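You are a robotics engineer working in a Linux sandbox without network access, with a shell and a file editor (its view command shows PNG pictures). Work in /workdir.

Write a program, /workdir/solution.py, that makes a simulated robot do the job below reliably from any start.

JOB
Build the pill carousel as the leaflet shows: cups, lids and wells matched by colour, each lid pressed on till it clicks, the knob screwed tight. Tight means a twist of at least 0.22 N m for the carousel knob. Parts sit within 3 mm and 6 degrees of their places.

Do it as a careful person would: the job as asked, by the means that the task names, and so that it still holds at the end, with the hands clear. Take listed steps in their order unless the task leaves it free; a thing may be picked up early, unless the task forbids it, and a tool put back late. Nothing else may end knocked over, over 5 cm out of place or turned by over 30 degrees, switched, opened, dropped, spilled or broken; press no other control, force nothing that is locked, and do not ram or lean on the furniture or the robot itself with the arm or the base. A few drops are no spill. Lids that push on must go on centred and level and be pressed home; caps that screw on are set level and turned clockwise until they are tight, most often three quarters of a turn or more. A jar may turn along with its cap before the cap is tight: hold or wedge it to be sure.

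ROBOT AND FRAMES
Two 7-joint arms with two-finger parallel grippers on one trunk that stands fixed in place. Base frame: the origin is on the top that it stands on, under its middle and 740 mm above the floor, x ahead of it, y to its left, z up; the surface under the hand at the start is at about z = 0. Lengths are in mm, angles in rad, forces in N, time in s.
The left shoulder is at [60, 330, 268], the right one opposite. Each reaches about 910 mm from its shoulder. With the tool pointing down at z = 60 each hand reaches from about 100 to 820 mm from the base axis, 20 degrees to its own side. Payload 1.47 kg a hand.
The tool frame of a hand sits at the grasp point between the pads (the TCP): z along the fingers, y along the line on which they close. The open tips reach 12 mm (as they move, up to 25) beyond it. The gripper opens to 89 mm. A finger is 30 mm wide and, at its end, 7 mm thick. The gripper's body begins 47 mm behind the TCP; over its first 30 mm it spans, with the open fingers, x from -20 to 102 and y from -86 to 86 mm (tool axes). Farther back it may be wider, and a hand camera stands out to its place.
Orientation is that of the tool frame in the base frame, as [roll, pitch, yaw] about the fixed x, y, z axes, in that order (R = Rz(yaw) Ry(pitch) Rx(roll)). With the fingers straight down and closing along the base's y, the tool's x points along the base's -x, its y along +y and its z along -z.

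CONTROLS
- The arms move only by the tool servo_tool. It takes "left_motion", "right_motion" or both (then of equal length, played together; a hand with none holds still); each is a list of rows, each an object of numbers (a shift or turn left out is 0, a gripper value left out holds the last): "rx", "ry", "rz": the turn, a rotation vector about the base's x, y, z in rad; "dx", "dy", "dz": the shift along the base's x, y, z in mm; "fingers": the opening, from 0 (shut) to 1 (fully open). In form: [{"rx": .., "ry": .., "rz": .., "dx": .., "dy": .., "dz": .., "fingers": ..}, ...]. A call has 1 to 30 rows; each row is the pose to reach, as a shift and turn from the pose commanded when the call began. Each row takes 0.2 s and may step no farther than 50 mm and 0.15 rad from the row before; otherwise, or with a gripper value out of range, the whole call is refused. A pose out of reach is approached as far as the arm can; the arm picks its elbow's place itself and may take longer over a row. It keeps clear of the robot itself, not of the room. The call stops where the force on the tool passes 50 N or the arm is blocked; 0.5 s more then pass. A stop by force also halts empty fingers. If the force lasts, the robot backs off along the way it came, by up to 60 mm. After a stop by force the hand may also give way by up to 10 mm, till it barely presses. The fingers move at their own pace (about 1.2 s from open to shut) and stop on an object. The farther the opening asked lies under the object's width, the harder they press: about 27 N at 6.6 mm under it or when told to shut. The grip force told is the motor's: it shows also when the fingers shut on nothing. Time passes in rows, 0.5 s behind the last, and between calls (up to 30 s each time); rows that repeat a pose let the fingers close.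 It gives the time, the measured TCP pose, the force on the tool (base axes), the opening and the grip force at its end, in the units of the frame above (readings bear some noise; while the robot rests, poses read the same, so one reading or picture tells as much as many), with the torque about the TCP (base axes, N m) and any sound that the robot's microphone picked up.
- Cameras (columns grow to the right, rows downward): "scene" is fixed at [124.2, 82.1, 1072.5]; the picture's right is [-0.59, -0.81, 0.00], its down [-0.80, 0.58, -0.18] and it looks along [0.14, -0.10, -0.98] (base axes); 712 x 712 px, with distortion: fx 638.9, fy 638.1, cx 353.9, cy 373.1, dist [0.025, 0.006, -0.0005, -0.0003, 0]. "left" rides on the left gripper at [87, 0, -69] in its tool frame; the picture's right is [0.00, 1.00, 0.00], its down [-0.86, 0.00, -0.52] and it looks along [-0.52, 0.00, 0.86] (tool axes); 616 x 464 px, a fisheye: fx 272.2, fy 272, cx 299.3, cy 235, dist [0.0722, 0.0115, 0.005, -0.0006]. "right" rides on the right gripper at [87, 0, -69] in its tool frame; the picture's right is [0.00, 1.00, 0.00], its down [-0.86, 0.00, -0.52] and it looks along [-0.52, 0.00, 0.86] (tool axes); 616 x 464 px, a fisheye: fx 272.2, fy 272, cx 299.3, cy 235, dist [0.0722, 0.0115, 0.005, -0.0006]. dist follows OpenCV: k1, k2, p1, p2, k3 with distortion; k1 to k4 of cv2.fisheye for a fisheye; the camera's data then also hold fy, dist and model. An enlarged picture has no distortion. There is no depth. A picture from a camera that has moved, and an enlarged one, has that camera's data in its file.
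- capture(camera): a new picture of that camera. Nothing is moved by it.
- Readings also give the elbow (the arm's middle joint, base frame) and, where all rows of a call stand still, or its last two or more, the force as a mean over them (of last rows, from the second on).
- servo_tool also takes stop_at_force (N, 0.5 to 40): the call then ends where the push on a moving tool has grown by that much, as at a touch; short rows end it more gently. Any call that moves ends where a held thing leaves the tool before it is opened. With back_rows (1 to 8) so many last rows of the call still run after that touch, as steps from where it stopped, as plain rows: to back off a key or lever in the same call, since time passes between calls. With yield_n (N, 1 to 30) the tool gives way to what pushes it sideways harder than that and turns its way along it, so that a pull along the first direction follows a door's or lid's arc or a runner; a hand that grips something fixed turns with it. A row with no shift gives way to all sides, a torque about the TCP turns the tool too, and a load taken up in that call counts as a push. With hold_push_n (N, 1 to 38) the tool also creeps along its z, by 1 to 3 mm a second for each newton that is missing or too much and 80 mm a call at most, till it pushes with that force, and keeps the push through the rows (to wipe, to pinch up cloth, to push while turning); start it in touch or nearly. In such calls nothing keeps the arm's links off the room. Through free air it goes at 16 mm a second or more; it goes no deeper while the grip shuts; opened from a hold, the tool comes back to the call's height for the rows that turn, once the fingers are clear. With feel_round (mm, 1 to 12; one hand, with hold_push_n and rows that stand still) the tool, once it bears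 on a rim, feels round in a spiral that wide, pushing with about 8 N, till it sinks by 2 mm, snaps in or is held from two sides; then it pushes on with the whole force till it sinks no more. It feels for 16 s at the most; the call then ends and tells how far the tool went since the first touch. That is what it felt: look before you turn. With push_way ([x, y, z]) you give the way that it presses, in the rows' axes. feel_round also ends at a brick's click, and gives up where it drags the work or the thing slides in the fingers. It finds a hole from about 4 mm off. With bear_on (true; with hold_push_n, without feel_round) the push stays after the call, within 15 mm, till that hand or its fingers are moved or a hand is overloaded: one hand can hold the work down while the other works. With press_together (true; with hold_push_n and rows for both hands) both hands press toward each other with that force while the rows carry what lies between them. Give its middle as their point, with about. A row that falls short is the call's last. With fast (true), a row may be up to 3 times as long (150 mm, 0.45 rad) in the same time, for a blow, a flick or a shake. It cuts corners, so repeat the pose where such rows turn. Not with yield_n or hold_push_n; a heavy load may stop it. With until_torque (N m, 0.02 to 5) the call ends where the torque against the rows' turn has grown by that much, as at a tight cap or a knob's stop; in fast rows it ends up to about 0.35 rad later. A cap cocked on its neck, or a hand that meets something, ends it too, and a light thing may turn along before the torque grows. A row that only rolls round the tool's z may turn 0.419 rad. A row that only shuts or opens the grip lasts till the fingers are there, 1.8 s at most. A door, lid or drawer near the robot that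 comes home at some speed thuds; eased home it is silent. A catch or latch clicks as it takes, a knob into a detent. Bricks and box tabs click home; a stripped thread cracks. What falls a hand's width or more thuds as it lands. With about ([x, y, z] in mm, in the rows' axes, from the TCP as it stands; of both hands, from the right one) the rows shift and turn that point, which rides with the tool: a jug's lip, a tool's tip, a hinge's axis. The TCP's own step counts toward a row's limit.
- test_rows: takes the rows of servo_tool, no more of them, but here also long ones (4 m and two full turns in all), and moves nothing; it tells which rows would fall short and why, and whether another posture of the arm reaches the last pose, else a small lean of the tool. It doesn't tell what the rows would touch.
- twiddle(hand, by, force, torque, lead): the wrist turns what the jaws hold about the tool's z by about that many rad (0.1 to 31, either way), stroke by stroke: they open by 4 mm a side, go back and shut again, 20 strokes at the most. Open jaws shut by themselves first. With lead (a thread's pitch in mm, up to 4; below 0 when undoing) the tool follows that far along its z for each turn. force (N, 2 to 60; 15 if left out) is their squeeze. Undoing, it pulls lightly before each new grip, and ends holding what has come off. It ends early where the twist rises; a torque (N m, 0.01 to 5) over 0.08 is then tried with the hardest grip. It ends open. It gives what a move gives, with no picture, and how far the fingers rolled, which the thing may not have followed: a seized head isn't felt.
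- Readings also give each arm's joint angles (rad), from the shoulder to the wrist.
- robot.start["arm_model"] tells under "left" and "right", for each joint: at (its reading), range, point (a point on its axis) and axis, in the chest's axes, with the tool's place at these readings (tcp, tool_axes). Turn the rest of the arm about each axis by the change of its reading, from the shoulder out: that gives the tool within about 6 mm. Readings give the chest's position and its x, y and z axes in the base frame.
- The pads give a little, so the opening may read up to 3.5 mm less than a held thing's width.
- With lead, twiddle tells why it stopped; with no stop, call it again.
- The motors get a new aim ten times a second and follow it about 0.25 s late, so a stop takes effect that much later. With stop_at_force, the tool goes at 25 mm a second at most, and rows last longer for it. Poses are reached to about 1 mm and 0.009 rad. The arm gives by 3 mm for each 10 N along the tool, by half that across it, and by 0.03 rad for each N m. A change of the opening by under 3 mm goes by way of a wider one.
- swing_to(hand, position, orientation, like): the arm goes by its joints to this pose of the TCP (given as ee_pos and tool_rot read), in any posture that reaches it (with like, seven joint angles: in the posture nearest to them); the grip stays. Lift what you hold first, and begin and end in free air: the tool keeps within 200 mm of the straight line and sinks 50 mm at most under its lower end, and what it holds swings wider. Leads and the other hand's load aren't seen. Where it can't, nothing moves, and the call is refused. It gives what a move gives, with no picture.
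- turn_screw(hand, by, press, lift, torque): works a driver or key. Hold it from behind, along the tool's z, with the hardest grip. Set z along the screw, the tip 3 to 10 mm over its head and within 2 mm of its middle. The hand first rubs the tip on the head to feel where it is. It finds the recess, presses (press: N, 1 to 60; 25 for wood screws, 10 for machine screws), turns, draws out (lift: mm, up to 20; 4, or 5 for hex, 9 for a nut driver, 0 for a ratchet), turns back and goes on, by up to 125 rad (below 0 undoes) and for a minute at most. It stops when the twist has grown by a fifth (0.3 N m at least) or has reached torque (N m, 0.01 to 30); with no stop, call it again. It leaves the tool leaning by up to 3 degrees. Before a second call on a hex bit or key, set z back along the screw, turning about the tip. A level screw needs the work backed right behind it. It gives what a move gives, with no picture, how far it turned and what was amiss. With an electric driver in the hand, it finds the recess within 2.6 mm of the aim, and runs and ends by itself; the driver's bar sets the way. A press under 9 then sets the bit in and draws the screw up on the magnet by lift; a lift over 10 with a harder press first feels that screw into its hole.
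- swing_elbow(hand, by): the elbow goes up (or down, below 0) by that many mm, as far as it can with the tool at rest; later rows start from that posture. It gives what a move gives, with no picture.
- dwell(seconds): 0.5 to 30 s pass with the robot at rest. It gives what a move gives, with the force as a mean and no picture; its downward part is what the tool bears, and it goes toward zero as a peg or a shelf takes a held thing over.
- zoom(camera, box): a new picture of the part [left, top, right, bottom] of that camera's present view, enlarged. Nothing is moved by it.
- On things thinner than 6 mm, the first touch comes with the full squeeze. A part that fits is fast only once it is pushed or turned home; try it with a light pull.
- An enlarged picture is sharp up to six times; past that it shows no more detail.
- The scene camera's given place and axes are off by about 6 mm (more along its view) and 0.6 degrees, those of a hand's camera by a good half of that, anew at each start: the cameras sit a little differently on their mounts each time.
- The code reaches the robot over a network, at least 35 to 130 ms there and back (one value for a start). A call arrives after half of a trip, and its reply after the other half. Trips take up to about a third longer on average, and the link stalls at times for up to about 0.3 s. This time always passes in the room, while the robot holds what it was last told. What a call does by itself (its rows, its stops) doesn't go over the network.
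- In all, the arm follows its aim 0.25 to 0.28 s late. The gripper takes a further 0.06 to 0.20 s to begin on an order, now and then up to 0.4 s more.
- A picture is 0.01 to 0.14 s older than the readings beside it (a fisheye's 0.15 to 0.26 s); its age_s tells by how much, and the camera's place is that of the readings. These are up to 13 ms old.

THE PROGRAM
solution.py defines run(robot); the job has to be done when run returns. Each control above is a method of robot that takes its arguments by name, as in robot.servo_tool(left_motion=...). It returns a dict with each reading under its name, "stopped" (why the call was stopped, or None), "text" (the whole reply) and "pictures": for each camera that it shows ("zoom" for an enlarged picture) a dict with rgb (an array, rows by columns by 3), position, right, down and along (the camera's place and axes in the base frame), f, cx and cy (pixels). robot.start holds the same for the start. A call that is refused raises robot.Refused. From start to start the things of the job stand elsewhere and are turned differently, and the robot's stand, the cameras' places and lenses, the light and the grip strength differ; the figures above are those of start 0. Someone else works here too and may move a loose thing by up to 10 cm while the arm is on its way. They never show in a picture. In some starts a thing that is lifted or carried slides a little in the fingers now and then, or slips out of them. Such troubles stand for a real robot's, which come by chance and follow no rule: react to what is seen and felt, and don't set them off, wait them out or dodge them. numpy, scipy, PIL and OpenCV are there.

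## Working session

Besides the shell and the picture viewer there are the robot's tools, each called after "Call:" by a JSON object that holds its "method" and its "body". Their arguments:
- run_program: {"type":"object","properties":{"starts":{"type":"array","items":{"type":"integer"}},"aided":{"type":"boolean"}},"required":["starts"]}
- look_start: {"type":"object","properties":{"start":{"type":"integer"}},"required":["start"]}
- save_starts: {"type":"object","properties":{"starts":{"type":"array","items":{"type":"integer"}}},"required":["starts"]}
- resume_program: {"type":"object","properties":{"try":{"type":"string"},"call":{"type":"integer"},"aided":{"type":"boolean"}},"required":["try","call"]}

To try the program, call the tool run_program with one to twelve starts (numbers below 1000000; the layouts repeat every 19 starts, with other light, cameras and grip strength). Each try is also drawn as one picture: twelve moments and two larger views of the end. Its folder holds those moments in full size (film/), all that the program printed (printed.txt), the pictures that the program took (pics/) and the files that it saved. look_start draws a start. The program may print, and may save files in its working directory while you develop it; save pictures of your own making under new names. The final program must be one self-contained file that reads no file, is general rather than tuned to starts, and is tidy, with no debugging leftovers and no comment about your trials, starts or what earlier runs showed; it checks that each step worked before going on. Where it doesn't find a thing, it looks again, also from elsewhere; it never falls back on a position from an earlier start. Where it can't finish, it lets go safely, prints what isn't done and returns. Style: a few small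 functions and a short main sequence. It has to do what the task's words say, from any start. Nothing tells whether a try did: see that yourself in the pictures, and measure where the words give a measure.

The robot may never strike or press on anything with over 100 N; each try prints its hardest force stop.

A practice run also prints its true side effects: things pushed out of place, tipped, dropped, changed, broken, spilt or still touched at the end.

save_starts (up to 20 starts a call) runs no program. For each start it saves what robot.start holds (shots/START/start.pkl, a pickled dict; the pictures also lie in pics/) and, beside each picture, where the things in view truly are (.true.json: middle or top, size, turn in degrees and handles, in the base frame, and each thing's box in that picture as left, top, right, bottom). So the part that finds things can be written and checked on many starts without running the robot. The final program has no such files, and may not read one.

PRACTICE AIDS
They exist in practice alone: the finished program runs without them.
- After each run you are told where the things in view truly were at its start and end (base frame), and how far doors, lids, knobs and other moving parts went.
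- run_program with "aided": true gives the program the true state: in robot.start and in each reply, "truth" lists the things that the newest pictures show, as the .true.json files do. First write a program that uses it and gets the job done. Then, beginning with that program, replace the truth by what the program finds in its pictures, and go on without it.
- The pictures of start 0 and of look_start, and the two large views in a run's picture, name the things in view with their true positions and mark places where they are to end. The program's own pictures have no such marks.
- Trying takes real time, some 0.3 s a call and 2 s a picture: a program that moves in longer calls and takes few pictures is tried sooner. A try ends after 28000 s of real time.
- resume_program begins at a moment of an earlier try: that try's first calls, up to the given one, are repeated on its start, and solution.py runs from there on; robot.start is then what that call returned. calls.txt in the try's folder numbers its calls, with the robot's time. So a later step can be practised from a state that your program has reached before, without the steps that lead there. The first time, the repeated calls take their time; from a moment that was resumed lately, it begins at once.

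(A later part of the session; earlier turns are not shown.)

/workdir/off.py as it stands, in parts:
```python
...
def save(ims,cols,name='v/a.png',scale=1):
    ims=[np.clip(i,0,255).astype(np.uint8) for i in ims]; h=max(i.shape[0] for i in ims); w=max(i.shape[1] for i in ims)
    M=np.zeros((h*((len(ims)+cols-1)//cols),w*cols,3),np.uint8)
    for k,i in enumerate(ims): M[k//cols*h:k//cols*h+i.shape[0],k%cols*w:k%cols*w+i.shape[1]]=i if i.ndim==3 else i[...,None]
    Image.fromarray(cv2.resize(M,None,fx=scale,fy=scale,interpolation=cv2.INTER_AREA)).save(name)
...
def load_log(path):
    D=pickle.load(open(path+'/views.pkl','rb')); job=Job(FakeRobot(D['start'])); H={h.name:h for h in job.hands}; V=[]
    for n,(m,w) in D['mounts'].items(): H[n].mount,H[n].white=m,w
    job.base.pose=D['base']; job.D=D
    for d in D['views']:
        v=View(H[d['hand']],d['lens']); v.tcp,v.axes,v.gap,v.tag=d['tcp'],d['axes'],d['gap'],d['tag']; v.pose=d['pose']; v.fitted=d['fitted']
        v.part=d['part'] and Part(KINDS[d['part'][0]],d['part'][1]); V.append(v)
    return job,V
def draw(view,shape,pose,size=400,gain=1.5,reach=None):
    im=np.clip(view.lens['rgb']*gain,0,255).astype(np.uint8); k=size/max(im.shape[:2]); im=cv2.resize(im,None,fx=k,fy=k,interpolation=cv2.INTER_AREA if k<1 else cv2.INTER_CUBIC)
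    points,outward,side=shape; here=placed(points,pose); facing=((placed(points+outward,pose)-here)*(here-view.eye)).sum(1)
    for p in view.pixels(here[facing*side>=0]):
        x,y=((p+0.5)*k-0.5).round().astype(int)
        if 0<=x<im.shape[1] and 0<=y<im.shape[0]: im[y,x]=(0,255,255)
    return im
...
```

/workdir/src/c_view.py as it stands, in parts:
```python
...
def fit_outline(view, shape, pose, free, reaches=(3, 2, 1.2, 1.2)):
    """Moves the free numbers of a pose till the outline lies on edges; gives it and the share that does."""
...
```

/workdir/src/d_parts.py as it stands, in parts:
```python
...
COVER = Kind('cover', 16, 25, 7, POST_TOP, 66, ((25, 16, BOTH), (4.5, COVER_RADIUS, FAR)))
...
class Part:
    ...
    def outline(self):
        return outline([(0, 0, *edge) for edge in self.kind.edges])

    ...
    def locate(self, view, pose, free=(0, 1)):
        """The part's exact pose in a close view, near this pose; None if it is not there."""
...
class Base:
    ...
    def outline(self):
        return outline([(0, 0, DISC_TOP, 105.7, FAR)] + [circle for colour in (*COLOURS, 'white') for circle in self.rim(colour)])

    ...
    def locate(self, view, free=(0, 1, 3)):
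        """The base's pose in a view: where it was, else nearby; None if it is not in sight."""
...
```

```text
truly, at the end (base frame, mm): carousel base middle [370.0, -20.0, 50.0], turned -90.0 degrees; red pill cup middle [302.0, -20.0, 35.0], turned 73.0 degrees; orange pill cup middle [322.0, 28.0, 35.0], turned -103.0 degrees; yellow pill cup middle [370.0, 48.0, 35.0], turned 132.0 degrees; green pill cup middle [419.0, 27.0, 35.0], turned 49.0 degrees; blue pill cup middle [438.0, -21.0, 35.0], turned -103.0 degrees; purple pill cup middle [418.0, -69.0, 35.0], turned -134.0 degrees; pink pill cup middle [370.0, -88.0, 35.0], turned 132.0 degrees; grey pill cup middle [321.0, -69.0, 35.0], turned -87.0 degrees; spacer sleeve middle [370.0, -20.0, 40.0], turned 111.0 degrees; carousel cover middle [370.0, -21.0, 78.0], turned 158.0 degrees; red cup lid middle [302.0, -20.0, 53.0], turned -47.0 degrees; orange cup lid middle [322.0, 28.0, 53.0], turned 130.0 degrees; yellow cup lid middle [370.0, 48.0, 53.0], turned 151.0 degrees; green cup lid middle [419.0, 27.0, 53.0], turned -75.0 degrees; blue cup lid middle [438.0, -21.0, 53.0], turned 46.0 degrees




























































































































































































































































































































































































































































































































































































































































































































































































































































































































































































































































































































































































































































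








































































































































































































































































































































































































































































































































































































































































































































































































































































































































































































































































































































































































































































































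END 910.1 1533.433507680893 19

start 22: the program ran to its end; ended at 963 s after 437 calls; force stops 0; side effects: none; picture: runs/029_start22/film.png
truly, at the start (base frame, mm): carousel base middle [360.0, -63.0, 50.0], turned -88.0 degrees; red pill cup middle [238.0, 236.0, 21.0], turned -1.0 degrees; orange pill cup middle [441.0, 118.0, 21.0], turned -146.0 degrees; yellow pill cup middle [352.0, 91.0, 21.0], turned 137.0 degrees; green pill cup middle [453.0, 267.0, 21.0], turned -168.0 degrees; blue pill cup middle [331.0, 152.0, 21.0], turned -70.0 degrees; purple pill cup middle [173.0, -28.0, 21.0], turned -82.0 degrees; pink pill cup middle [413.0, 189.0, 21.0], turned 17.0 degrees; grey pill cup middle [240.0, 112.0, 21.0], turned -171.0 degrees; spacer sleeve middle [99.0, 45.0, 26.0], turned 3.0 degrees; carousel cover middle [643.0, 156.0, 13.0], turned 44.0 degrees; red cup lid middle [312.0, -210.0, 7.0], turned -86.0 degrees; orange cup lid middle [377.0, -388.0, 7.0], turned -79.0 degrees; yellow cup lid middle [516.0, -240.0, 7.0], turned -93.0 degrees; green cup lid middle [187.0, -171.0, 7.0], turned 54.0 degrees; blue cup lid middle [118.0, -439.0, 7.0], turned -44.0 degrees
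truly, at the end (base frame, mm): carousel base middle [359.0, -63.0, 50.0], turned -88.0 degrees; red pill cup middle [290.0, -65.0, 35.0], turned -49.0 degrees; orange pill cup middle [310.0, -16.0, 35.0], turned -95.0 degrees; yellow pill cup middle [357.0, 5.0, 35.0], turned 158.0 degrees; green pill cup middle [406.0, -14.0, 35.0], turned 133.0 degrees; blue pill cup middle [427.0, -61.0, 35.0], turned -109.0 degrees; purple pill cup middle [408.0, -110.0, 35.0], turned 6.0 degrees; pink pill cup middle [361.0, -131.0, 35.0], turned 20.0 degrees; grey pill cup middle [312.0, -112.0, 35.0], turned 170.0 degrees; spacer sleeve middle [359.0, -63.0, 40.0], turned -5.0 degrees; carousel cover middle [359.0, -63.0, 78.0], turned 159.0 degrees; red cup lid middle [290.0, -65.0, 53.0], turned -35.0 degrees; orange cup lid middle [310.0, -16.0, 53.0], turned -18.0 degrees; yellow cup lid middle [357.0, 5.0, 53.0], turned -72.0 degrees; green cup lid middle [406.0, -14.0, 53.0], turned 25.0 degrees; blue cup lid middle [427.0, -61.0, 53.0], turned 95.0 degrees













































































































































































































































































































































































































































































































































































































































































































































































































































































































































































































































































































































































































































































































































































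






















































































































































































































































































































































































































































































































































































































































































































































































































































































































































































































































































































































































END 963.0 1564.9486830234528 19

start 23: the program ran to its end; ended at 990 s after 444 calls; force stops 0; side effects: none; picture: runs/029_start23/film.png
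truly, at the start (base frame, mm): carousel base middle [381.0, 36.0, 50.0], turned -91.0 degrees; red pill cup middle [147.0, 409.0, 21.0], turned 29.0 degrees; orange pill cup middle [462.0, 232.0, 21.0], turned 86.0 degrees; yellow pill cup middle [292.0, 194.0, 21.0], turned -107.0 degrees; green pill cup middle [403.0, 336.0, 21.0], turned -36.0 degrees; blue pill cup middle [387.0, 265.0, 21.0], turned -96.0 degrees; purple pill cup middle [226.0, 152.0, 21.0], turned -121.0 degrees; pink pill cup middle [305.0, 387.0, 21.0], turned -21.0 degrees; grey pill cup middle [185.0, 302.0, 21.0], turned -153.0 degrees; spacer sleeve middle [470.0, 421.0, 26.0], turned 118.0 degrees; carousel cover middle [641.0, 288.0, 13.0], turned 46.0 degrees; red cup lid middle [356.0, -127.0, 7.0], turned -122.0 degrees; orange cup lid middle [334.0, -319.0, 7.0], turned 117.0 degrees; yellow cup lid middle [450.0, -197.0, 7.0], turned -103.0 degrees; green cup lid middle [162.0, -49.0, 7.0], turned -167.0 degrees; blue cup lid middle [189.0, -351.0, 7.0], turned 149.0 degrees
truly, at the end (base frame, mm): carousel base middle [378.0, 36.0, 50.0], turned -91.0 degrees; red pill cup middle [310.0, 37.0, 35.0], turned -123.0 degrees; orange pill cup middle [330.0, 85.0, 35.0], turned 114.0 degrees; yellow pill cup middle [379.0, 105.0, 35.0], turned -98.0 degrees; green pill cup middle [426.0, 83.0, 35.0], turned -135.0 degrees; blue pill cup middle [446.0, 36.0, 35.0], turned -157.0 degrees; purple pill cup middle [425.0, -12.0, 35.0], turned -52.0 degrees; pink pill cup middle [377.0, -32.0, 35.0], turned -51.0 degrees; grey pill cup middle [329.0, -11.0, 35.0], turned 147.0 degrees; spacer sleeve middle [377.0, 36.0, 40.0], turned 166.0 degrees; carousel cover middle [377.0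, 36.0, 78.0], turned 157.0 degrees; red cup lid middle [310.0, 37.0, 53.0], turned -73.0 degrees; orange cup lid middle [330.0, 85.0, 53.0], turned 165.0 degrees; yellow cup lid middle [379.0, 105.0, 53.0], turned -114.0 degrees; green cup lid middle [426.0, 83.0, 53.0], turned -130.0 degrees; blue cup lid middle [446.0, 36.0, 53.0], turned -134.0 degrees

























































































































































































































































































































































































































































































































































































































































































































































































































































































































































































































































































































































































































































































































































































































































































































































































































































































































































































































































































































































































































































































































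










































































































































































































































































































































































































































END 989.9 1650.4668905735016 19

start 24: the program ran to its end; ended at 1088 s after 512 calls; force stops 0; side effects: none; picture: runs/029_start24/film.png
truly, at the start (base frame, mm): carousel base middle [340.0, -83.0, 50.0], turned -89.0 degrees; red pill cup middle [119.0, 150.0, 21.0], turned 36.0 degrees; orange pill cup middle [426.0, 190.0, 21.0], turned 24.0 degrees; yellow pill cup middle [322.0, 101.0, 21.0], turned -137.0 degrees; green pill cup middle [358.0, 219.0, 21.0], turned 173.0 degrees; blue pill cup middle [312.0, 165.0, 21.0], turned -90.0 degrees; purple pill cup middle [154.0, 80.0, 21.0], turned -172.0 degrees; pink pill cup middle [274.0, 238.0, 21.0], turned -119.0 degrees; grey pill cup middle [209.0, 174.0, 21.0], turned -44.0 degrees; spacer sleeve middle [377.0, 115.0, 26.0], turned 80.0 degrees; carousel cover middle [603.0, 153.0, 13.0], turned 42.0 degrees; red cup lid middle [184.0, -138.0, 7.0], turned -79.0 degrees; orange cup lid middle [299.0, -433.0, 7.0], turned 21.0 degrees; yellow cup lid middle [372.0, -320.0, 7.0], turned 42.0 degrees; green cup lid middle [202.0, -236.0, 7.0], turned -102.0 degrees; blue cup lid middle [156.0, -401.0, 7.0], turned -84.0 degrees
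truly, at the end (base frame, mm): carousel base middle [339.0, -82.0, 50.0], turned -90.0 degrees; red pill cup middle [272.0, -82.0, 35.0], turned -4.0 degrees; orange pill cup middle [292.0, -33.0, 35.0], turned 64.0 degrees; yellow pill cup middle [340.0, -13.0, 35.0], turned -28.0 degrees; green pill cup middle [388.0, -33.0, 35.0], turned 123.0 degrees; blue pill cup middle [408.0, -82.0, 35.0], turned -130.0 degrees; purple pill cup middle [388.0, -130.0, 35.0], turned -161.0 degrees; pink pill cup middle [340.0, -150.0, 35.0], turned -124.0 degrees; grey pill cup middle [292.0, -130.0, 35.0], turned -5.0 degrees; spacer sleeve middle [340.0, -82.0, 40.0], turned 71.0 degrees; carousel cover middle [340.0, -82.0, 78.0], turned 158.0 degrees; red cup lid middle [272.0, -82.0, 53.0], turned -60.0 degrees; orange cup lid middle [292.0, -33.0, 53.0], turned 91.0 degrees; yellow cup lid middle [340.0, -13.0, 53.0], turned 52.0 degrees; green cup lid middle [388.0, -33.0, 53.0], turned -161.0 degrees; blue cup lid middle [408.0, -82.0, 53.0], turned 26.0 degrees







































































































































































































































































































































































































































































































































































































































































































































































































































































































































































































































































































































































































































































































































































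





























































































































































































































































































































































































































































































































































































































































































































































































































































































































































































































































































































































































END 1087.7 1714.25772690773 19

start 25: the program ran to its end; ended at 958 s after 467 calls; force stops 0; side effects: none; picture: runs/029_start25/film.png
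truly, at the start (base frame, mm): carousel base middle [376.0, 31.0, 50.0], turned -91.0 degrees; red pill cup middle [239.0, 291.0, 21.0], turned 132.0 degrees; orange pill cup middle [436.0, 234.0, 21.0], turned -132.0 degrees; yellow pill cup middle [366.0, 185.0, 21.0], turned -85.0 degrees; green pill cup middle [426.0, 297.0, 21.0], turned -4.0 degrees; blue pill cup middle [357.0, 270.0, 21.0], turned -73.0 degrees; purple pill cup middle [285.0, 196.0, 21.0], turned -91.0 degrees; pink pill cup middle [268.0, 375.0, 21.0], turned -73.0 degrees; grey pill cup middle [196.0, 163.0, 21.0], turned 105.0 degrees; spacer sleeve middle [212.0, 46.0, 26.0], turned 13.0 degrees; carousel cover middle [623.0, 262.0, 13.0], turned -63.0 degrees; red cup lid middle [353.0, -134.0, 7.0], turned -82.0 degrees; orange cup lid middle [349.0, -287.0, 7.0], turned -103.0 degrees; yellow cup lid middle [489.0, -197.0, 7.0], turned -101.0 degrees; green cup lid middle [154.0, -67.0, 7.0], turned -165.0 degrees; blue cup lid middle [273.0, -331.0, 7.0], turned -71.0 degrees
truly, at the end (base frame, mm): carousel base middle [372.0, 32.0, 50.0], turned -90.0 degrees; red pill cup middle [304.0, 32.0, 35.0], turned -48.0 degrees; orange pill cup middle [324.0, 80.0, 35.0], turned 157.0 degrees; yellow pill cup middle [372.0, 100.0, 35.0], turned -75.0 degrees; green pill cup middle [420.0, 80.0, 35.0], turned -44.0 degrees; blue pill cup middle [440.0, 32.0, 35.0], turned -65.0 degrees; purple pill cup middle [420.0, -16.0, 35.0], turned -41.0 degrees; pink pill cup middle [372.0, -36.0, 35.0], turned -102.0 degrees; grey pill cup middle [324.0, -16.0, 35.0], turned 122.0 degrees; spacer sleeve middle [371.0, 32.0, 40.0], turned 34.0 degrees; carousel cover middle [372.0, 32.0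, 78.0], turned 158.0 degrees; red cup lid middle [304.0, 32.0, 53.0], turned -33.0 degrees; orange cup lid middle [324.0, 80.0, 53.0], turned -59.0 degrees; yellow cup lid middle [372.0, 100.0, 53.0], turned -62.0 degrees; green cup lid middle [420.0, 80.0, 53.0], turned -116.0 degrees; blue cup lid middle [440.0, 32.0, 53.0], turned -82.0 degrees

































































































































































































































































































































































































































































































































































































































































































































































































































































































































































































































































































































































































































































































































































































































































































































































































































































































































































































































































































































































































































































































































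


































































































































































































































































































































































































































END 957.7 1524.9597012996674 19

start 26: the program ran to its end; ended at 1369 s after 631 calls; force stops 0; side effects: none; picture: runs/029_start26/film.png
truly, at the start (base frame, mm): carousel base middle [250.0, -20.0, 50.0], turned -90.0 degrees; red pill cup middle [-9.0, 216.0, 21.0], turned 0.0 degrees; orange pill cup middle [301.0, 130.0, 21.0], turned -105.0 degrees; yellow pill cup middle [241.0, 132.0, 21.0], turned -4.0 degrees; green pill cup middle [307.0, 292.0, 21.0], turned 145.0 degrees; blue pill cup middle [238.0, 216.0, 21.0], turned 26.0 degrees; purple pill cup middle [60.0, 107.0, 21.0], turned 150.0 degrees; pink pill cup middle [206.0, 293.0, 21.0], turned -78.0 degrees; grey pill cup middle [168.0, 185.0, 21.0], turned -43.0 degrees; spacer sleeve middle [414.0, -102.0, 26.0], turned -14.0 degrees; carousel cover middle [455.0, 205.0, 13.0], turned -84.0 degrees; red cup lid middle [180.0, -173.0, 7.0], turned -33.0 degrees; orange cup lid middle [205.0, -405.0, 7.0], turned -14.0 degrees; yellow cup lid middle [361.0, -290.0, 7.0], turned -64.0 degrees; green cup lid middle [152.0, -280.0, 7.0], turned -103.0 degrees; blue cup lid middle [134.0, -431.0, 7.0], turned -139.0 degrees
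truly, at the end (base frame, mm): carousel base middle [249.0, -20.0, 50.0], turned -91.0 degrees; red pill cup middle [182.0, -20.0, 35.0], turned 70.0 degrees; orange pill cup middle [202.0, 29.0, 35.0], turned -47.0 degrees; yellow pill cup middle [250.0, 48.0, 35.0], turned 16.0 degrees; green pill cup middle [299.0, 27.0, 35.0], turned 85.0 degrees; blue pill cup middle [318.0, -21.0, 35.0], turned 35.0 degrees; purple pill cup middle [297.0, -69.0, 35.0], turned 99.0 degrees; pink pill cup middle [248.0, -89.0, 35.0], turned 152.0 degrees; grey pill cup middle [201.0, -67.0, 35.0], turned -63.0 degrees; spacer sleeve middle [250.0, -20.0, 40.0], turned -85.0 degrees; carousel cover middle [250.0, -20.0, 78.0], turned 157.0 degrees; red cup lid middle [182.0, -20.0, 53.0], turned -103.0 degrees; orange cup lid middle [202.0, 29.0, 53.0], turned 95.0 degrees; yellow cup lid middle [250.0, 48.0, 53.0], turned -64.0 degrees; green cup lid middle [299.0, 27.0, 53.0], turned 36.0 degrees; blue cup lid middle [318.0, -21.0, 53.0], turned -10.0 degrees



















































































































































































































































































































































































































































































































































































































































































































































































































































































































































































































































































































































































































































































































































































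















































































































































































































































































































































































































































































































































































































































































































































































































































































































































































































































































































































































END 1368.7 2043.2248752117157 19

start 27: the program ran to its end; ended at 461 s after 262 calls; force stops 0; side effects: none; picture: runs/029_start27/film.png
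truly, at the start (base frame, mm): carousel base middle [359.0, -112.0, 50.0], turned -79.0 degrees; red pill cup middle [296.0, 187.0, 21.0], turned 130.0 degrees; orange pill cup middle [415.0, 115.0, 21.0], turned -111.0 degrees; yellow pill cup middle [445.0, 59.0, 21.0], turned 91.0 degrees; green pill cup middle [399.0, 177.0, 21.0], turned 40.0 degrees; blue pill cup middle [347.0, 82.0, 21.0], turned -103.0 degrees; purple pill cup middle [173.0, -79.0, 21.0], turned 118.0 degrees; pink pill cup middle [442.0, 238.0, 21.0], turned 156.0 degrees; grey pill cup middle [163.0, 124.0, 21.0], turned 157.0 degrees; spacer sleeve middle [223.0, 225.0, 26.0], turned 69.0 degrees; carousel cover middle [598.0, 147.0, 13.0], turned -12.0 degrees; red cup lid middle [344.0, -295.0, 7.0], turned -91.0 degrees; orange cup lid middle [462.0, -522.0, 7.0], turned -39.0 degrees; yellow cup lid middle [404.0, -406.0, 7.0], turned -101.0 degrees; green cup lid middle [137.0, -219.0, 7.0], turned 144.0 degrees; blue cup lid middle [299.0, -449.0, 7.0], turned -75.0 degrees
truly, at the end (base frame, mm): carousel base middle [359.0, -112.0, 50.0], turned -79.0 degrees; red pill cup middle [296.0, 187.0, 21.0], turned 130.0 degrees; orange pill cup middle [485.0, 64.0, 17.0], turned -81.0 degrees; yellow pill cup middle [346.0, -46.0, 35.0], turned 122.0 degrees; green pill cup middle [397.0, -56.0, 35.0], turned 11.0 degrees; blue pill cup middle [347.0, 82.0, 21.0], turned -103.0 degrees; purple pill cup middle [173.0, -79.0, 21.0], turned 118.0 degrees; pink pill cup middle [442.0, 238.0, 21.0], turned 156.0 degrees; grey pill cup middle [163.0, 124.0, 21.0], turned 157.0 degrees; spacer sleeve middle [223.0, 225.0, 26.0], turned 69.0 degrees; carousel cover middle [598.0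, 147.0, 13.0], turned -12.0 degrees; red cup lid middle [344.0, -295.0, 7.0], turned -91.0 degrees; orange cup lid middle [462.0, -522.0, 7.0], turned -39.0 degrees; yellow cup lid middle [404.0, -406.0, 7.0], turned -101.0 degrees; green cup lid middle [137.0, -219.0, 7.0], turned 144.0 degrees; blue cup lid middle [299.0, -449.0, 7.0], turned -75.0 degrees






















































































































































































































































































































































































































































































































































































































































































































































































































































































































































































































































































































































































































































































































































































































































































































































































































































































































































































































































































































































































































































































































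















































































































































































































































































































































































































































END 460.4 810.3952090740204 2

start 28: the program ran to its end; ended at 948 s after 438 calls; force stops 0; side effects: none; picture: runs/029_start28/film.png
truly, at the start (base frame, mm): carousel base middle [341.0, -178.0, 50.0], turned -92.0 degrees; red pill cup middle [131.0, 78.0, 21.0], turned 33.0 degrees; orange pill cup middle [452.0, 26.0, 21.0], turned -10.0 degrees; yellow pill cup middle [320.0, 0.0, 21.0], turned -24.0 degrees; green pill cup middle [461.0, 129.0, 21.0], turned -95.0 degrees; blue pill cup middle [434.0, -32.0, 21.0], turned -80.0 degrees; purple pill cup middle [193.0, -92.0, 21.0], turned -151.0 degrees; pink pill cup middle [350.0, 164.0, 21.0], turned -137.0 degrees; grey pill cup middle [356.0, 85.0, 21.0], turned -40.0 degrees; spacer sleeve middle [531.0, -135.0, 26.0], turned -66.0 degrees; carousel cover middle [643.0, 73.0, 13.0], turned 21.0 degrees; red cup lid middle [337.0, -327.0, 7.0], turned -93.0 degrees; orange cup lid middle [231.0, -400.0, 7.0], turned -69.0 degrees; yellow cup lid middle [411.0, -423.0, 7.0], turned -128.0 degrees; green cup lid middle [275.0, -335.0, 7.0], turned -90.0 degrees; blue cup lid middle [136.0, -431.0, 7.0], turned 139.0 degrees
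truly, at the end (base frame, mm): carousel base middle [342.0, -179.0, 50.0], turned -92.0 degrees; red pill cup middle [274.0, -177.0, 35.0], turned 1.0 degrees; orange pill cup middle [296.0, -129.0, 35.0], turned -102.0 degrees; yellow pill cup middle [345.0, -111.0, 35.0], turned 4.0 degrees; green pill cup middle [391.0, -134.0, 35.0], turned -136.0 degrees; blue pill cup middle [409.0, -182.0, 35.0], turned -52.0 degrees; purple pill cup middle [388.0, -229.0, 35.0], turned 167.0 degrees; pink pill cup middle [339.0, -247.0, 35.0], turned -129.0 degrees; grey pill cup middle [292.0, -225.0, 35.0], turned -73.0 degrees; spacer sleeve middle [342.0, -179.0, 40.0], turned -88.0 degrees; carousel cover middle [342.0, -179.0, 78.0], turned 155.0 degrees; red cup lid middle [274.0, -177.0, 53.0], turned -76.0 degrees; orange cup lid middle [296.0, -129.0, 53.0], turned -21.0 degrees; yellow cup lid middle [345.0, -111.0, 53.0], turned -110.0 degrees; green cup lid middle [391.0, -134.0, 53.0], turned -73.0 degrees; blue cup lid middle [409.0, -182.0, 53.0], turned -94.0 degrees























































































































































































































































































































































































































































































































































































































































































































































































































































































































































































































































































































































































































































































































































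













































































































































































































































































































































































































































































































































































































































































































































































































































































































































































































































































































































































































END 947.5 1479.152048110962 19

start 29: the program ran to its end; ended at 1040 s after 486 calls; force stops 0; side effects: none; picture: runs/029_start29/film.png
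truly, at the start (base frame, mm): carousel base middle [259.0, -37.0, 50.0], turned -88.0 degrees; red pill cup middle [88.0, 197.0, 21.0], turned -87.0 degrees; orange pill cup middle [385.0, 248.0, 21.0], turned 138.0 degrees; yellow pill cup middle [434.0, 33.0, 21.0], turned -72.0 degrees; green pill cup middle [380.0, 335.0, 21.0], turned -54.0 degrees; blue pill cup middle [380.0, 137.0, 21.0], turned -107.0 degrees; purple pill cup middle [256.0, 151.0, 21.0], turned -9.0 degrees; pink pill cup middle [249.0, 247.0, 21.0], turned 78.0 degrees; grey pill cup middle [317.0, 184.0, 21.0], turned 106.0 degrees; spacer sleeve middle [194.0, 129.0, 26.0], turned -116.0 degrees; carousel cover middle [560.0, 236.0, 13.0], turned -43.0 degrees; red cup lid middle [329.0, -190.0, 7.0], turned -75.0 degrees; orange cup lid middle [318.0, -353.0, 7.0], turned -106.0 degrees; yellow cup lid middle [386.0, -258.0, 7.0], turned 173.0 degrees; green cup lid middle [214.0, -219.0, 7.0], turned -92.0 degrees; blue cup lid middle [175.0, -362.0, 7.0], turned -73.0 degrees
truly, at the end (base frame, mm): carousel base middle [261.0, -39.0, 50.0], turned -88.0 degrees; red pill cup middle [193.0, -41.0, 35.0], turned -85.0 degrees; orange pill cup middle [210.0, 7.0, 35.0], turned 170.0 degrees; yellow pill cup middle [259.0, 29.0, 35.0], turned -51.0 degrees; green pill cup middle [307.0, 10.0, 35.0], turned -102.0 degrees; blue pill cup middle [329.0, -37.0, 35.0], turned -144.0 degrees; purple pill cup middle [310.0, -86.0, 35.0], turned 52.0 degrees; pink pill cup middle [263.0, -107.0, 35.0], turned 130.0 degrees; grey pill cup middle [214.0, -89.0, 35.0], turned 68.0 degrees; spacer sleeve middle [260.0, -39.0, 40.0], turned -135.0 degrees; carousel cover middle [260.0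, -39.0, 78.0], turned 160.0 degrees; red cup lid middle [193.0, -41.0, 53.0], turned -23.0 degrees; orange cup lid middle [210.0, 7.0, 53.0], turned -55.0 degrees; yellow cup lid middle [259.0, 29.0, 53.0], turned 176.0 degrees; green cup lid middle [307.0, 10.0, 53.0], turned 179.0 degrees; blue cup lid middle [329.0, -37.0, 53.0], turned 18.0 degrees




























































































































































































































































































































































































































































































































































































































































































































































































































































































































































































































































































































































































































































































































































































































































































































































































































































































































































































































































































































































































































































































































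







































































































































































































































































































































































































































END 1040.3 1665.261943101883 19

start 30: the program ran to its end; ended at 898 s after 535 calls; force stops 0; side effects: none; picture: runs/029_start30/film.png
truly, at the start (base frame, mm): carousel base middle [351.0, 34.0, 50.0], turned -92.0 degrees; red pill cup middle [237.0, 373.0, 21.0], turned 60.0 degrees; orange pill cup middle [330.0, 321.0, 21.0], turned -114.0 degrees; yellow pill cup middle [202.0, 117.0, 21.0], turned -60.0 degrees; green pill cup middle [384.0, 228.0, 21.0], turned -127.0 degrees; blue pill cup middle [410.0, 290.0, 21.0], turned 76.0 degrees; purple pill cup middle [191.0, 235.0, 21.0], turned 37.0 degrees; pink pill cup middle [393.0, 366.0, 21.0], turned 87.0 degrees; grey pill cup middle [285.0, 197.0, 21.0], turned 134.0 degrees; spacer sleeve middle [519.0, 60.0, 26.0], turned 109.0 degrees; carousel cover middle [560.0, 301.0, 13.0], turned -100.0 degrees; red cup lid middle [352.0, -127.0, 7.0], turned 114.0 degrees; orange cup lid middle [336.0, -306.0, 7.0], turned -99.0 degrees; yellow cup lid middle [519.0, -173.0, 7.0], turned 89.0 degrees; green cup lid middle [192.0, -19.0, 7.0], turned -117.0 degrees; blue cup lid middle [256.0, -268.0, 7.0], turned -124.0 degrees
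truly, at the end (base frame, mm): carousel base middle [351.0, 34.0, 50.0], turned -92.0 degrees; red pill cup middle [283.0, 37.0, 35.0], turned -65.0 degrees; orange pill cup middle [305.0, 85.0, 35.0], turned -96.0 degrees; yellow pill cup middle [354.0, 102.0, 35.0], turned -23.0 degrees; green pill cup middle [401.0, 80.0, 35.0], turned -129.0 degrees; blue pill cup middle [419.0, 32.0, 35.0], turned 14.0 degrees; purple pill cup middle [397.0, -15.0, 35.0], turned 94.0 degrees; pink pill cup middle [348.0, -33.0, 35.0], turned 55.0 degrees; grey pill cup middle [301.0, -11.0, 35.0], turned 92.0 degrees; spacer sleeve middle [351.0, 34.0, 40.0], turned 108.0 degrees; carousel cover middle [356.0, -160.0, 20.0], turned 165.0 degrees; red cup lid middle [283.0, 37.0, 53.0], turned 159.0 degrees; orange cup lid middle [305.0, 85.0, 53.0], turned -61.0 degrees; yellow cup lid middle [354.0, 102.0, 53.0], turned 128.0 degrees; green cup lid middle [401.0, 80.0, 53.0], turned -80.0 degrees; blue cup lid middle [419.0, 32.0, 53.0], turned -134.0 degrees


















































































































































































































































































































































































































































































































































































































































































































































































































































































































































































































































































































































































































































































































































































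

















































































































































































































































































































































































































































































































































































































































































































































































































































































































































































































































































































































































END 898.0 1069.2243955135345 17
```

```bash
cd /workdir; cat > summ.sh <<'E'
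# usage: summ.sh RUNPREFIX
for d in $(ls -d runs/$1_start* | sort -V); do echo "== $d $(tail -1 $d/printed.txt)"; grep -E "AGAIN|TROUBLE|heard|search|rolled [0-9]|left the|Traceback|Error|holding|NONE" $d/printed.txt | cut -c1-170 | uniq -c | head -${2:-24}; done
E
sh summ.sh 029
```

```text
== runs/029_start19 END 977.4 1570.1222517490387 19
      1 AGAIN the pink cup has slid in the fingers
      1 AGAIN the left arm has no clear way
      1 AGAIN the white cover is not where it was
      1   search found the white cover [650. 214.   0.   0.   0.   0.] 1 0.5689291419924842
      1   holding 15 -0.6469999999999999 [3.82 3.94 0.36] [ 0.2  6.9 12.9]
      1   rolled 37.001 True True [344.9 -71.8 123.1]
== runs/029_start20 END 952.7 1524.4484493732452 19
      1 AGAIN the black knob is not where it was
      1   search found the black knob [ 332. -260.    0.    0.    0.    0.] 1 0.639075659469892
      1   holding 13 -0.654 [0.47 2.46 1.96] [-3.8  3.1 15.7]
      1   rolled 38.1 True True [336.2  13.9 123.6]
== runs/029_start21 END 910.1 1533.433507680893 19
      1   holding 17 -0.6509999999999999 [0.95 1.89 2.06] [-2.7  1.  12.9]
      1   rolled 38.1 True True [369.4 -20.8 124.2]
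== runs/029_start22 END 963.0 1564.9486830234528 19
      1   holding 21 -0.653 [1.73 2.78 2.16] [-3.2  2.9 13.6]
      1   rolled 37.629 True True [358.8 -62.4 124.7]
== runs/029_start23 END 989.9 1650.4668905735016 19
      1 AGAIN the green cup is not where it was
      1   search found the green cup [442. 300.   0.   0.   0.   0.] 1 0.6110741964002562
      1 AGAIN the blue lid is not in the fingers
      1   search found the blue lid [ 340. -268.    0.    0.    0.    0.] 1 0.6403987213005644
      1   holding 7 -0.6549999999999998 [ 0.32 -2.29  2.06] [-4.  -2.3 14.9]
      1   rolled 38.117999999999995 True True [377.3  36.6 124.2]
== runs/029_start24 END 1087.7 1714.25772690773 19
      1 AGAIN the grey cup has slid in the fingers
      1 AGAIN the pink cup has slid in the fingers
      1 AGAIN the purple cup is not where it was
      1   search found the purple cup [160.  -4.   0.   0.   0.   0.] 1 0.6406658897885468
      1 AGAIN the purple lid has slid in the fingers
      1    > 864.7 swing_to heard: thud
      1 AGAIN the black knob is not in the fingers
      1   search found the black knob [ 322. -308.    0.    0.    0.    0.] 1 0.6512730900532543
      1    > 867.6 swing_to stopped (left hand): the held thing left the tool; the commanded pose is now the measured one
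      1 AGAIN the left arm stopped on its way
      1   holding 19 -0.6469999999999999 [1.05 2.17 2.16] [-3.2  3.2 13.4]
      1   rolled 37.053 True True [339.  -81.7 124.8]
== runs/029_start25 END 957.7 1524.9597012996674 19
      1    > 149.9 swing_to heard: thud
      1    > 149.9 swing_to stopped (left hand): the held thing left the tool; the commanded pose is now the measured one
      1 AGAIN the orange cup is not in the fingers
      1   search found the orange cup [390. 152.   0.   0.   0.   0.] 1 0.47984149590815633
      1    > 351.4 swing_to heard: thud
      1    > 351.4 swing_to stopped (left hand): the held thing left the tool; the commanded pose is now the measured one
      1 AGAIN the blue cup is not in the fingers
      1    > 353.4 swing_to stopped (left hand): the held thing left the tool; the commanded pose is now the measured one
      1 AGAIN the left arm stopped on its way
      1   search found the blue cup [408. 184.   0.   0.   0.   0.] 7 0.17635308134025507
      1    > 706.6 swing_to heard: thud
      1    > 706.6 swing_to stopped (left hand): the held thing left the tool; the commanded pose is now the measured one
      1 AGAIN the white cover is not in the fingers
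      1   search found the white cover [588. 192.   0.   0.   0.   0.] 1 0.4902074596607985
      1   holding 6 -0.653 [ 1.58 -2.82  1.86] [-5.6 -3.5 13.5]
      1   rolled 37.664 True True [372.5  32.  126.4]
== runs/029_start26 END 1368.7 2043.2248752117157 19
      6 AGAIN the left arm has no clear way
      2 AGAIN the pink cup has slid in the fingers
      1   holding 11 -0.6549999999999998 [0.86 3.24 1.96] [-2.7  3.1 15.2]
      1   rolled 37.245 True True [249.2 -20.1 122.4]
== runs/029_start27 END 460.4 810.3952090740204 2
      1    > 163.3 swing_to heard: thud
      1    > 163.3 swing_to stopped (left hand): the held thing left the tool; the commanded pose is now the measured one
      1 AGAIN the orange cup is not in the fingers
      1   search found the orange cup [482.  60.   0.   0.   0.   0.] 7 0.28425464728227184
      1 AGAIN the orange cup is not where it was
      1   search found the orange cup [482.  68.   0.   0.   0.   0.] 1 0.1089737922172575
      1 AGAIN the orange cup is not where it was
      1   search found the orange cup [482.  92.   0.   0.   0.   0.] 1 0.22476842728593371
      3 AGAIN no hand can reach the orange cup
      1   search found the orange cup [466.  54.   0.   0.   0.   0.] 7 0.1929633136186294
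      3 AGAIN no hand can reach the orange cup
      1 TROUBLE the orange cup could not be fitted: no hand can reach the orange cup
== runs/029_start28 END 947.5 1479.152048110962 19
      1   holding 25 -0.6470000000000002 [1.07 1.84 1.96] [-4.1  4.9 13.6]
      1   rolled 37.56 True True [ 341.8 -179.7  121.4]
== runs/029_start29 END 1040.3 1665.261943101883 19
      3 AGAIN the right arm has no clear way
      1   holding 25 -0.6509999999999999 [2.74 0.8  2.26] [-1.3  3.6 13.1]
      1   rolled 37.053 True True [260.8 -39.4 121.5]
== runs/029_start30 END 898.0 1069.2243955135345 17
      1    > 646.3 servo_tool stopped in row 8 (left hand): the held thing left the tool; the commanded pose is now the measured one
      1 AGAIN the white cover is not in the fingers
      1   search found the white cover [562. 298.   0.   0.   0.   0.] 1 0.5461059736384762
      1 AGAIN the white cover has slid in the fingers
      2 AGAIN the white cover is not where it was
      1   search found the white cover [ 356. -160.    0.    0.    0.    0.] 1 0.3737956787204175
      1 AGAIN the white cover is not where it was
      1   search found the white cover [ 356. -160.    0.    0.    0.    0.] 1 0.5194507524712751
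      2 AGAIN the white cover is not where it was
      1   search found the white cover [ 358. -160.    0.    0.    0.    0.] 1 0.24299986366648071
      1 AGAIN the white cover is not where it was
      1   search found the white cover [ 358. -158.    0.    0.    0.    0.] 1 0.24081273426996583
      1 AGAIN the white cover is not where it was
      1 TROUBLE the white cover could not be fitted: the white cover is not where it was
```

```bash
cd /workdir; export OMP_NUM_THREADS=1; for s in 19 24 26 30; do echo == $s; grep -B4 "has slid" runs/029_start$s/printed.txt | grep -E "take|held" | cut -c1-170; done; grep -A40 "state 17" runs/029_start30/printed.txt | cut -c1-200 | head -30
cat > t9.py <<'E'
from off import *
ims=[]
for s in (19,24,26,30):
    job,V=load_log(f'runs/029_start{s}')
    for v in V:
        if v.tag=='held':
            v.hand.held=v.part; pose=v.part.locate(v,v.pose,(0,1,2))
            if pose is None or np.linalg.norm(pose-v.pose)>3: ims.append(draw(v,v.part.outline(),v.pose,400)); print(s,v.part,v.part.note)
job,V=load_log(f'runs/029_start30'); ims+=[draw(v,v.part.outline(),v.pose,400) for v in V if v.tag=='take' and v.part.kind is COVER][-6:-3]
job,V=load_log(f'runs/029_start27'); ims+=[draw(v,v.part.outline(),v.pose,400) for v in V if v.tag=='take'][-2:]
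save(ims,4)
E
python t9.py
```

```text
== 19
271 take the pink cup left [339.32 230.42   0.     0.  ] (0.96, 0.24) tilt -0.00 gap 33.1 grip [-0.83 -0.   44.8 ] across 0.2 
     held (0.83, 1.5) [-1.6  -0.29  3.03]
== 24
     held (0.89, 9.0) [ 0.63 -0.11 -4.18]
     held (0.79, 1.34) [-1.33 -0.03  2.88]
     held (0.88, 2.12) [-0.2   0.43 -5.52]
== 26
526 take the pink cup left [206.99 292.35   0.     0.  ] (0.9, 0.08) tilt -0.25 gap 34.0 grip [10.82  0.   47.5 ] across 0.0 [480. 391.]
549 take the pink cup left [480.19 391.14   0.    -5.76] (0.97, 0.12) tilt 0.00 gap 34.1 grip [ 0.23  0.   45.9 ] across 0.4 
     held (0.81, 1.45) [-1.35 -0.04  2.68]
585 take the pink cup left [404.46  -9.92   0.    -4.89] (0.93, 0.17) tilt 0.00 gap 34.0 grip [-0.18  0.   45.2 ] across 0.1 
     held (0.8, 1.51) [-1.26  0.05  2.74]
== 30
665 take the white cover left [562.15 297.9    0.    -1.43] (0.65, 0.18) tilt 0.00 gap 31.1 grip [ 0.15 -0.   31.1 ] across 0.2 
     held (0.27, 0.67) None
-- call 367 state 17
644 take the white cover left [560.1  301.15   0.    -1.35] (0.65, 0.17) tilt -0.00 gap 31.1 grip [ 0.02 -0.   30.9 ] across 0.1 
   > 646.3 servo_tool stopped in row 8 (left hand): the held thing left the tool; the commanded pose is now the measured one
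AGAIN the white cover is not in the fingers
  search found the white cover [562. 298.   0.   0.   0.   0.] 1 0.5461059736384762
665 take the white cover left [562.15 297.9    0.    -1.43] (0.65, 0.18) tilt 0.00 gap 31.1 grip [ 0.15 -0.   31.1 ] across 0.2 
     base [350.92  34.07   3.1 ] (0.47, 0.68)
     held (0.27, 0.67) None
AGAIN the white cover has slid in the fingers
AGAIN the white cover is not where it was
AGAIN the white cover is not where it was
  search found the white cover [ 356. -160.    0.    0.    0.    0.] 1 0.3737956787204175
AGAIN the white cover is not where it was
  search found the white cover [ 356. -160.    0.    0.    0.    0.] 1 0.5194507524712751
AGAIN the white cover is not where it was
AGAIN the white cover is not where it was
  search found the white cover [ 358. -160.    0.    0.    0.    0.] 1 0.24299986366648071
AGAIN the white cover is not where it was
  search found the white cover [ 358. -158.    0.    0.    0.    0.] 1 0.24081273426996583
AGAIN the white cover is not where it was
TROUBLE the white cover could not be fitted: the white cover is not where it was









19 the pink cup (0.83, 1.5)
24 the grey cup (0.89, 9.0)
24 the pink cup (0.79, 1.34)
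24 the purple lid (0.88, 2.12)
26 the pink cup (0.81, 1.45)
26 the pink cup (0.8, 1.51)
30 the white cover (0.27, 0.67)
```

View /workdir/v/a.png

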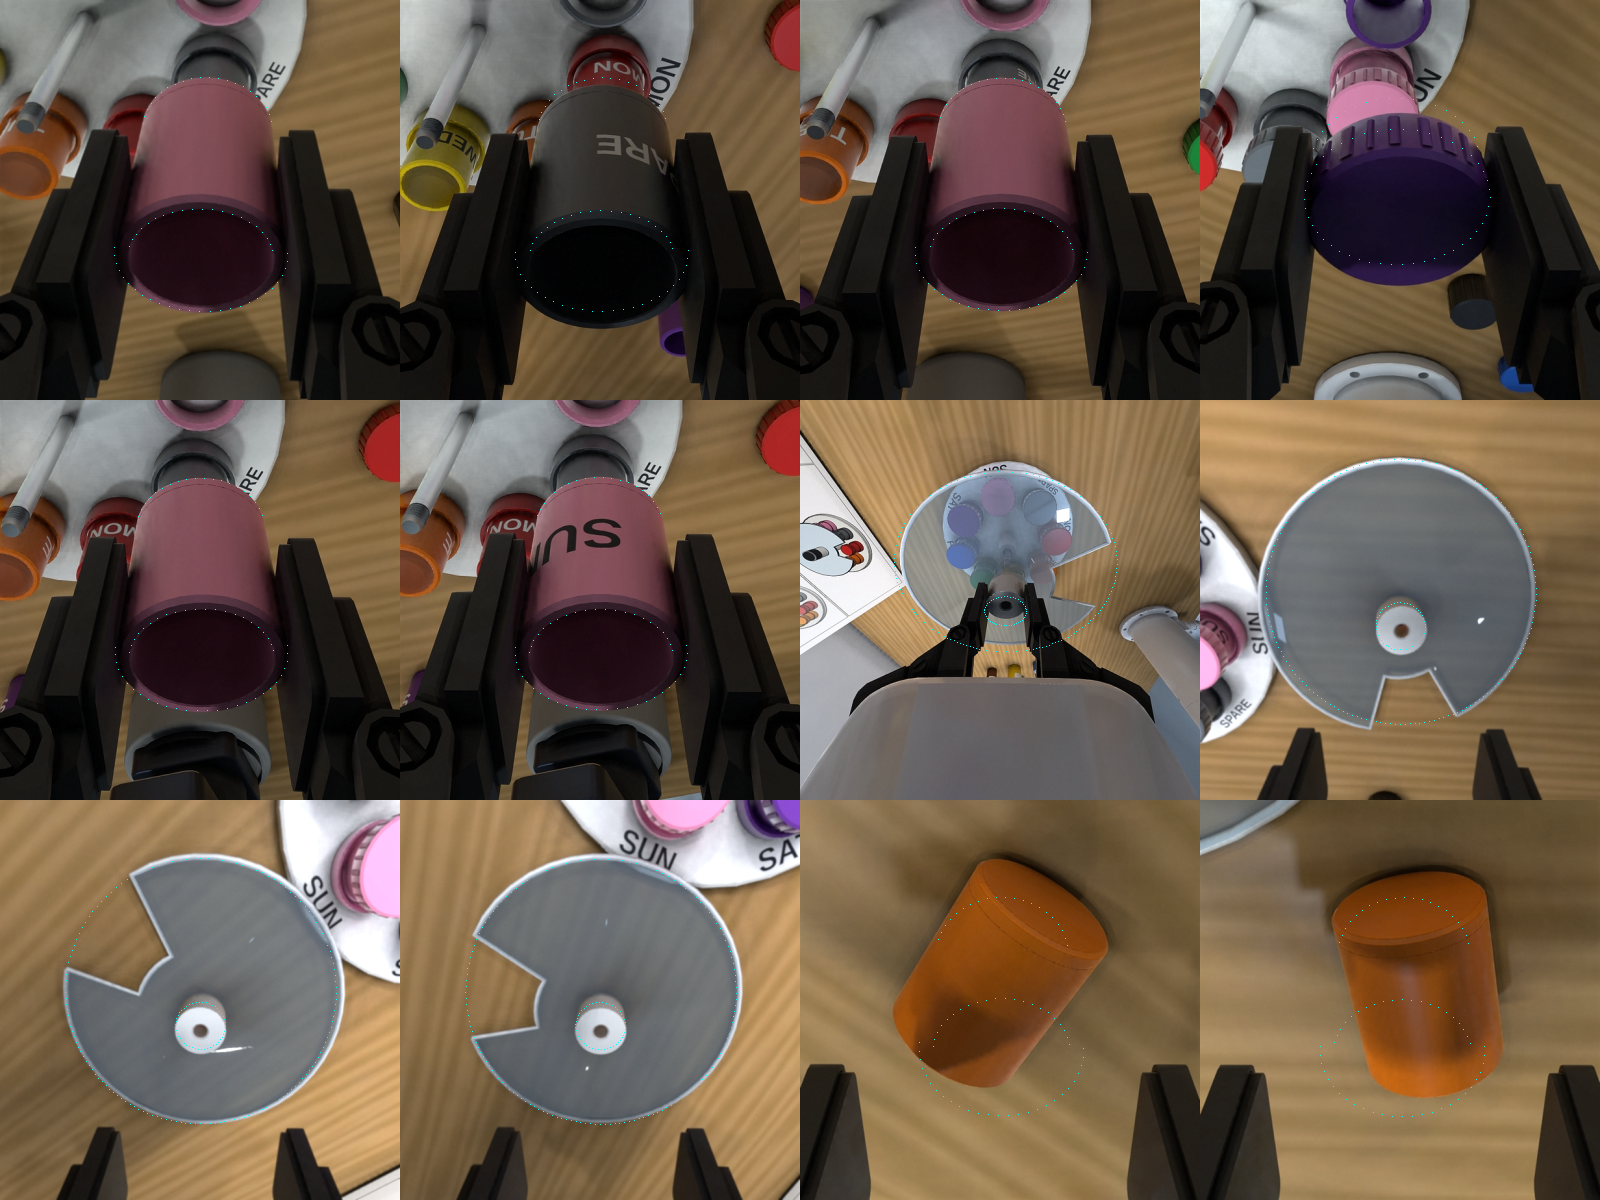

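```bash
cd /workdir; export OMP_NUM_THREADS=1; cat > t9.py <<'E'
from off import *
job,V=load_log(f'runs/029_start30')
for m in job.D['moves']:
    if 664<m[1]<700: print(m[0],m[1],m[2],m[5],'->',m[8],m[10],m[11])
v=[v for v in V if v.tag=='held' and v.part.kind is COVER][-1]
ims=[]
for free in ([0,1,2],[0,1,2,4,5]):
    pose,share=fit_outline(v,v.part.outline(),v.pose,free,(12,8,5,3,2,1.2,1.2)); print(share,(pose-v.pose)[:3]@v.axes,np.degrees(np.r_[pose[4:],0]@v.axes)); ims.append(draw(v,v.part.outline(),pose,700))
for v in [v for v in V if v.tag=='take' and v.part.kind is COVER][-7:]:
    pose,share=fit_outline(v,v.part.outline(),v.pose,[0,1,2,4,5],(12,8,5,3,2,1.2,1.2)); print(v.pose,share,pose)
job,V=load_log(f'runs/029_start24')
for v in V:
    if v.tag=='held' and (v.part.colour,v.part.kind.name) in (('grey','cup'),('purple','lid')):
        for free in ([0,1,2],[0,1,2,4,5]):
            pose,share=fit_outline(v,v.part.outline(),v.pose,free,(6,4,3,2,1.2,1.2)); print(v.part,share,(pose-v.pose)[:3]@v.axes,np.degrees(np.r_[pose[4:],0]@v.axes))
save(ims,2)
E
python t9.py; grep -B3 -A3 -E "thud" runs/029_start2[457]/printed.txt | grep -E "take|thud" | cut -c1-170; grep -A3 -B3 "AGAIN the blue lid" runs/029_start23/printed.txt | cut -c1-170
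```

```text
left 665.0 [0. 0. 0.] {} -> [562.  297.7  31.1] False [0.2 0.3 0.7]
left 667.1 [  0.    0.  143.8] {} -> [561.6 298.1 175.3] False [-0.1  0.  -0.8]
left 671.8 [ 0.  0. -0.] {} -> [351.2  33.9 174.6] False [ 0.1 -0.5 -0.8]
left 676.5 [  -0.11    0.09 -123.9 ] {} -> [ 355.4 -160.3   51. ] False [-0.1 -0.7 -0.9]
left 678.2 [  0.   0. -28.] {'stop_at_force': 3} -> [ 355.3 -160.4   44.6] True [0.2 0.4 0.6]
left 680.4 [0. 0. 0.] {} -> [ 354.7 -160.8   44.6] False [-0.3  1.   0.8]
left 682.4 [  0.    0.  130.4] {} -> [ 355.6 -161.1  174.3] False [ 0.   0.6 -1. ]
0.6617647058823529 [1.23 0.2  7.11] [0. 0. 0.]
0.5923076923076923 [ 0.73 -0.04  6.63] [-0.83  1.98  0.  ]
[ 355.   -161.      0.     -2.97    0.      0.  ] 0.859375 [ 356.46 -158.35    9.3    -2.97    0.08    0.02]
[ 356. -160.    0.    0.    0.    0.] 0.890625 [ 356.28 -158.71    9.22    0.      0.08    0.02]
[ 356. -160.    0.    0.    0.    0.] 0.8588235294117647 [ 355.07 -157.93    9.07    0.      0.08    0.03]
[ 356. -160.    0.    0.    0.    0.] 0.8928571428571429 [ 355.28 -157.65    9.44    0.      0.08    0.03]
[ 356. -160.    0.    0.    0.    0.] 0.84375 [ 355.81 -159.8     8.52    0.      0.07    0.02]
[ 358. -160.    0.    0.    0.    0.] 0.8541666666666666 [ 355.63 -159.7     8.42    0.      0.07    0.03]
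[ 358. -158.    0.    0.    0.    0.] 0.8541666666666666 [ 356.47 -158.99    8.55    0.      0.08    0.02]
the grey cup 0.8888888888888888 [ 0.64 -0.1  -4.19] [0. 0. 0.]
the grey cup 0.46153846153846156 [  8.54  -2.61 -18.6 ] [ 52.69 -35.53  -0.15]
the grey cup 0.7714285714285715 [-0.06 -0.08 -0.23] [0. 0. 0.]
the grey cup 0.6046511627906976 [ 2.29  1.6  -6.41] [ -5.96 -15.3    0.01]
the purple lid 0.875 [-0.21  0.44 -5.51] [0. 0. 0.]
the purple lid 0.7666666666666667 [ 0.87  0.68 -4.74] [ -1.56 -14.59   0.06]
the purple lid 0.8372093023255814 [-0.43  0.43  0.21] [0. 0. 0.]
the purple lid 0.5476190476190477 [-8.46  1.62  7.38] [ -5.14 -28.89  -0.1 ]
runs/029_start24/printed.txt-860 take the black knob left [ 210.89 -308.22    0.      0.  ] (0.81, 0.18) tilt -0.25 gap 34.3 grip [ 6.3   0.   32.25] across 0.1 [ 330. -3
runs/029_start24/printed.txt:   > 864.7 swing_to heard: thud
runs/029_start25/printed.txt-145 take the orange cup left [436.83 234.62   0.     0.  ] (0.96, 0.37) tilt -0.00 gap 34.0 grip [-0.55  0.   45.2 ] across 0.7 
runs/029_start25/printed.txt:   > 149.9 swing_to heard: thud
runs/029_start25/printed.txt-347 take the blue cup left [357.69 269.89   0.     0.  ] (1.0, 0.39) tilt 0.00 gap 34.0 grip [ 0.5  0.  45.4] across 0.5 
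runs/029_start25/printed.txt:   > 351.4 swing_to heard: thud
runs/029_start25/printed.txt-702 take the white cover left [623.71 262.73   0.    -0.72] (0.9, 0.09) tilt -0.00 gap 31.1 grip [-0.9 -0.  31.3] across 0.4 
runs/029_start25/printed.txt:   > 706.6 swing_to heard: thud
runs/029_start27/printed.txt-158 take the orange cup left [415.53 114.72   0.     0.  ] (0.86, 0.25) tilt 0.00 gap 33.7 grip [-0.53  0.   45.9 ] across 0.2 
runs/029_start27/printed.txt:   > 163.3 swing_to heard: thud
     in [ 1.66  0.75 -0.3 ] [-2.  -1.7  7.3] True
-- call 340 state 15
638 take the blue lid left [ 188.74 -351.61    0.      0.  ] (0.84, 0.0) tilt -0.25 gap 40.5 grip [ 4.6   0.   29.67] across 0.1 [ 355. -261.]
AGAIN the blue lid is not in the fingers
  search found the blue lid [ 340. -268.    0.    0.    0.    0.] 1 0.6403987213005644
666 take the blue lid right [ 339.03 -268.94    0.      0.  ] (0.87, 0.24) tilt 0.00 gap 40.3 grip [-0.24 -0.   27.5 ] across 1.0 
     base [381.17  36.9    3.12] (0.56, 0.95)
```

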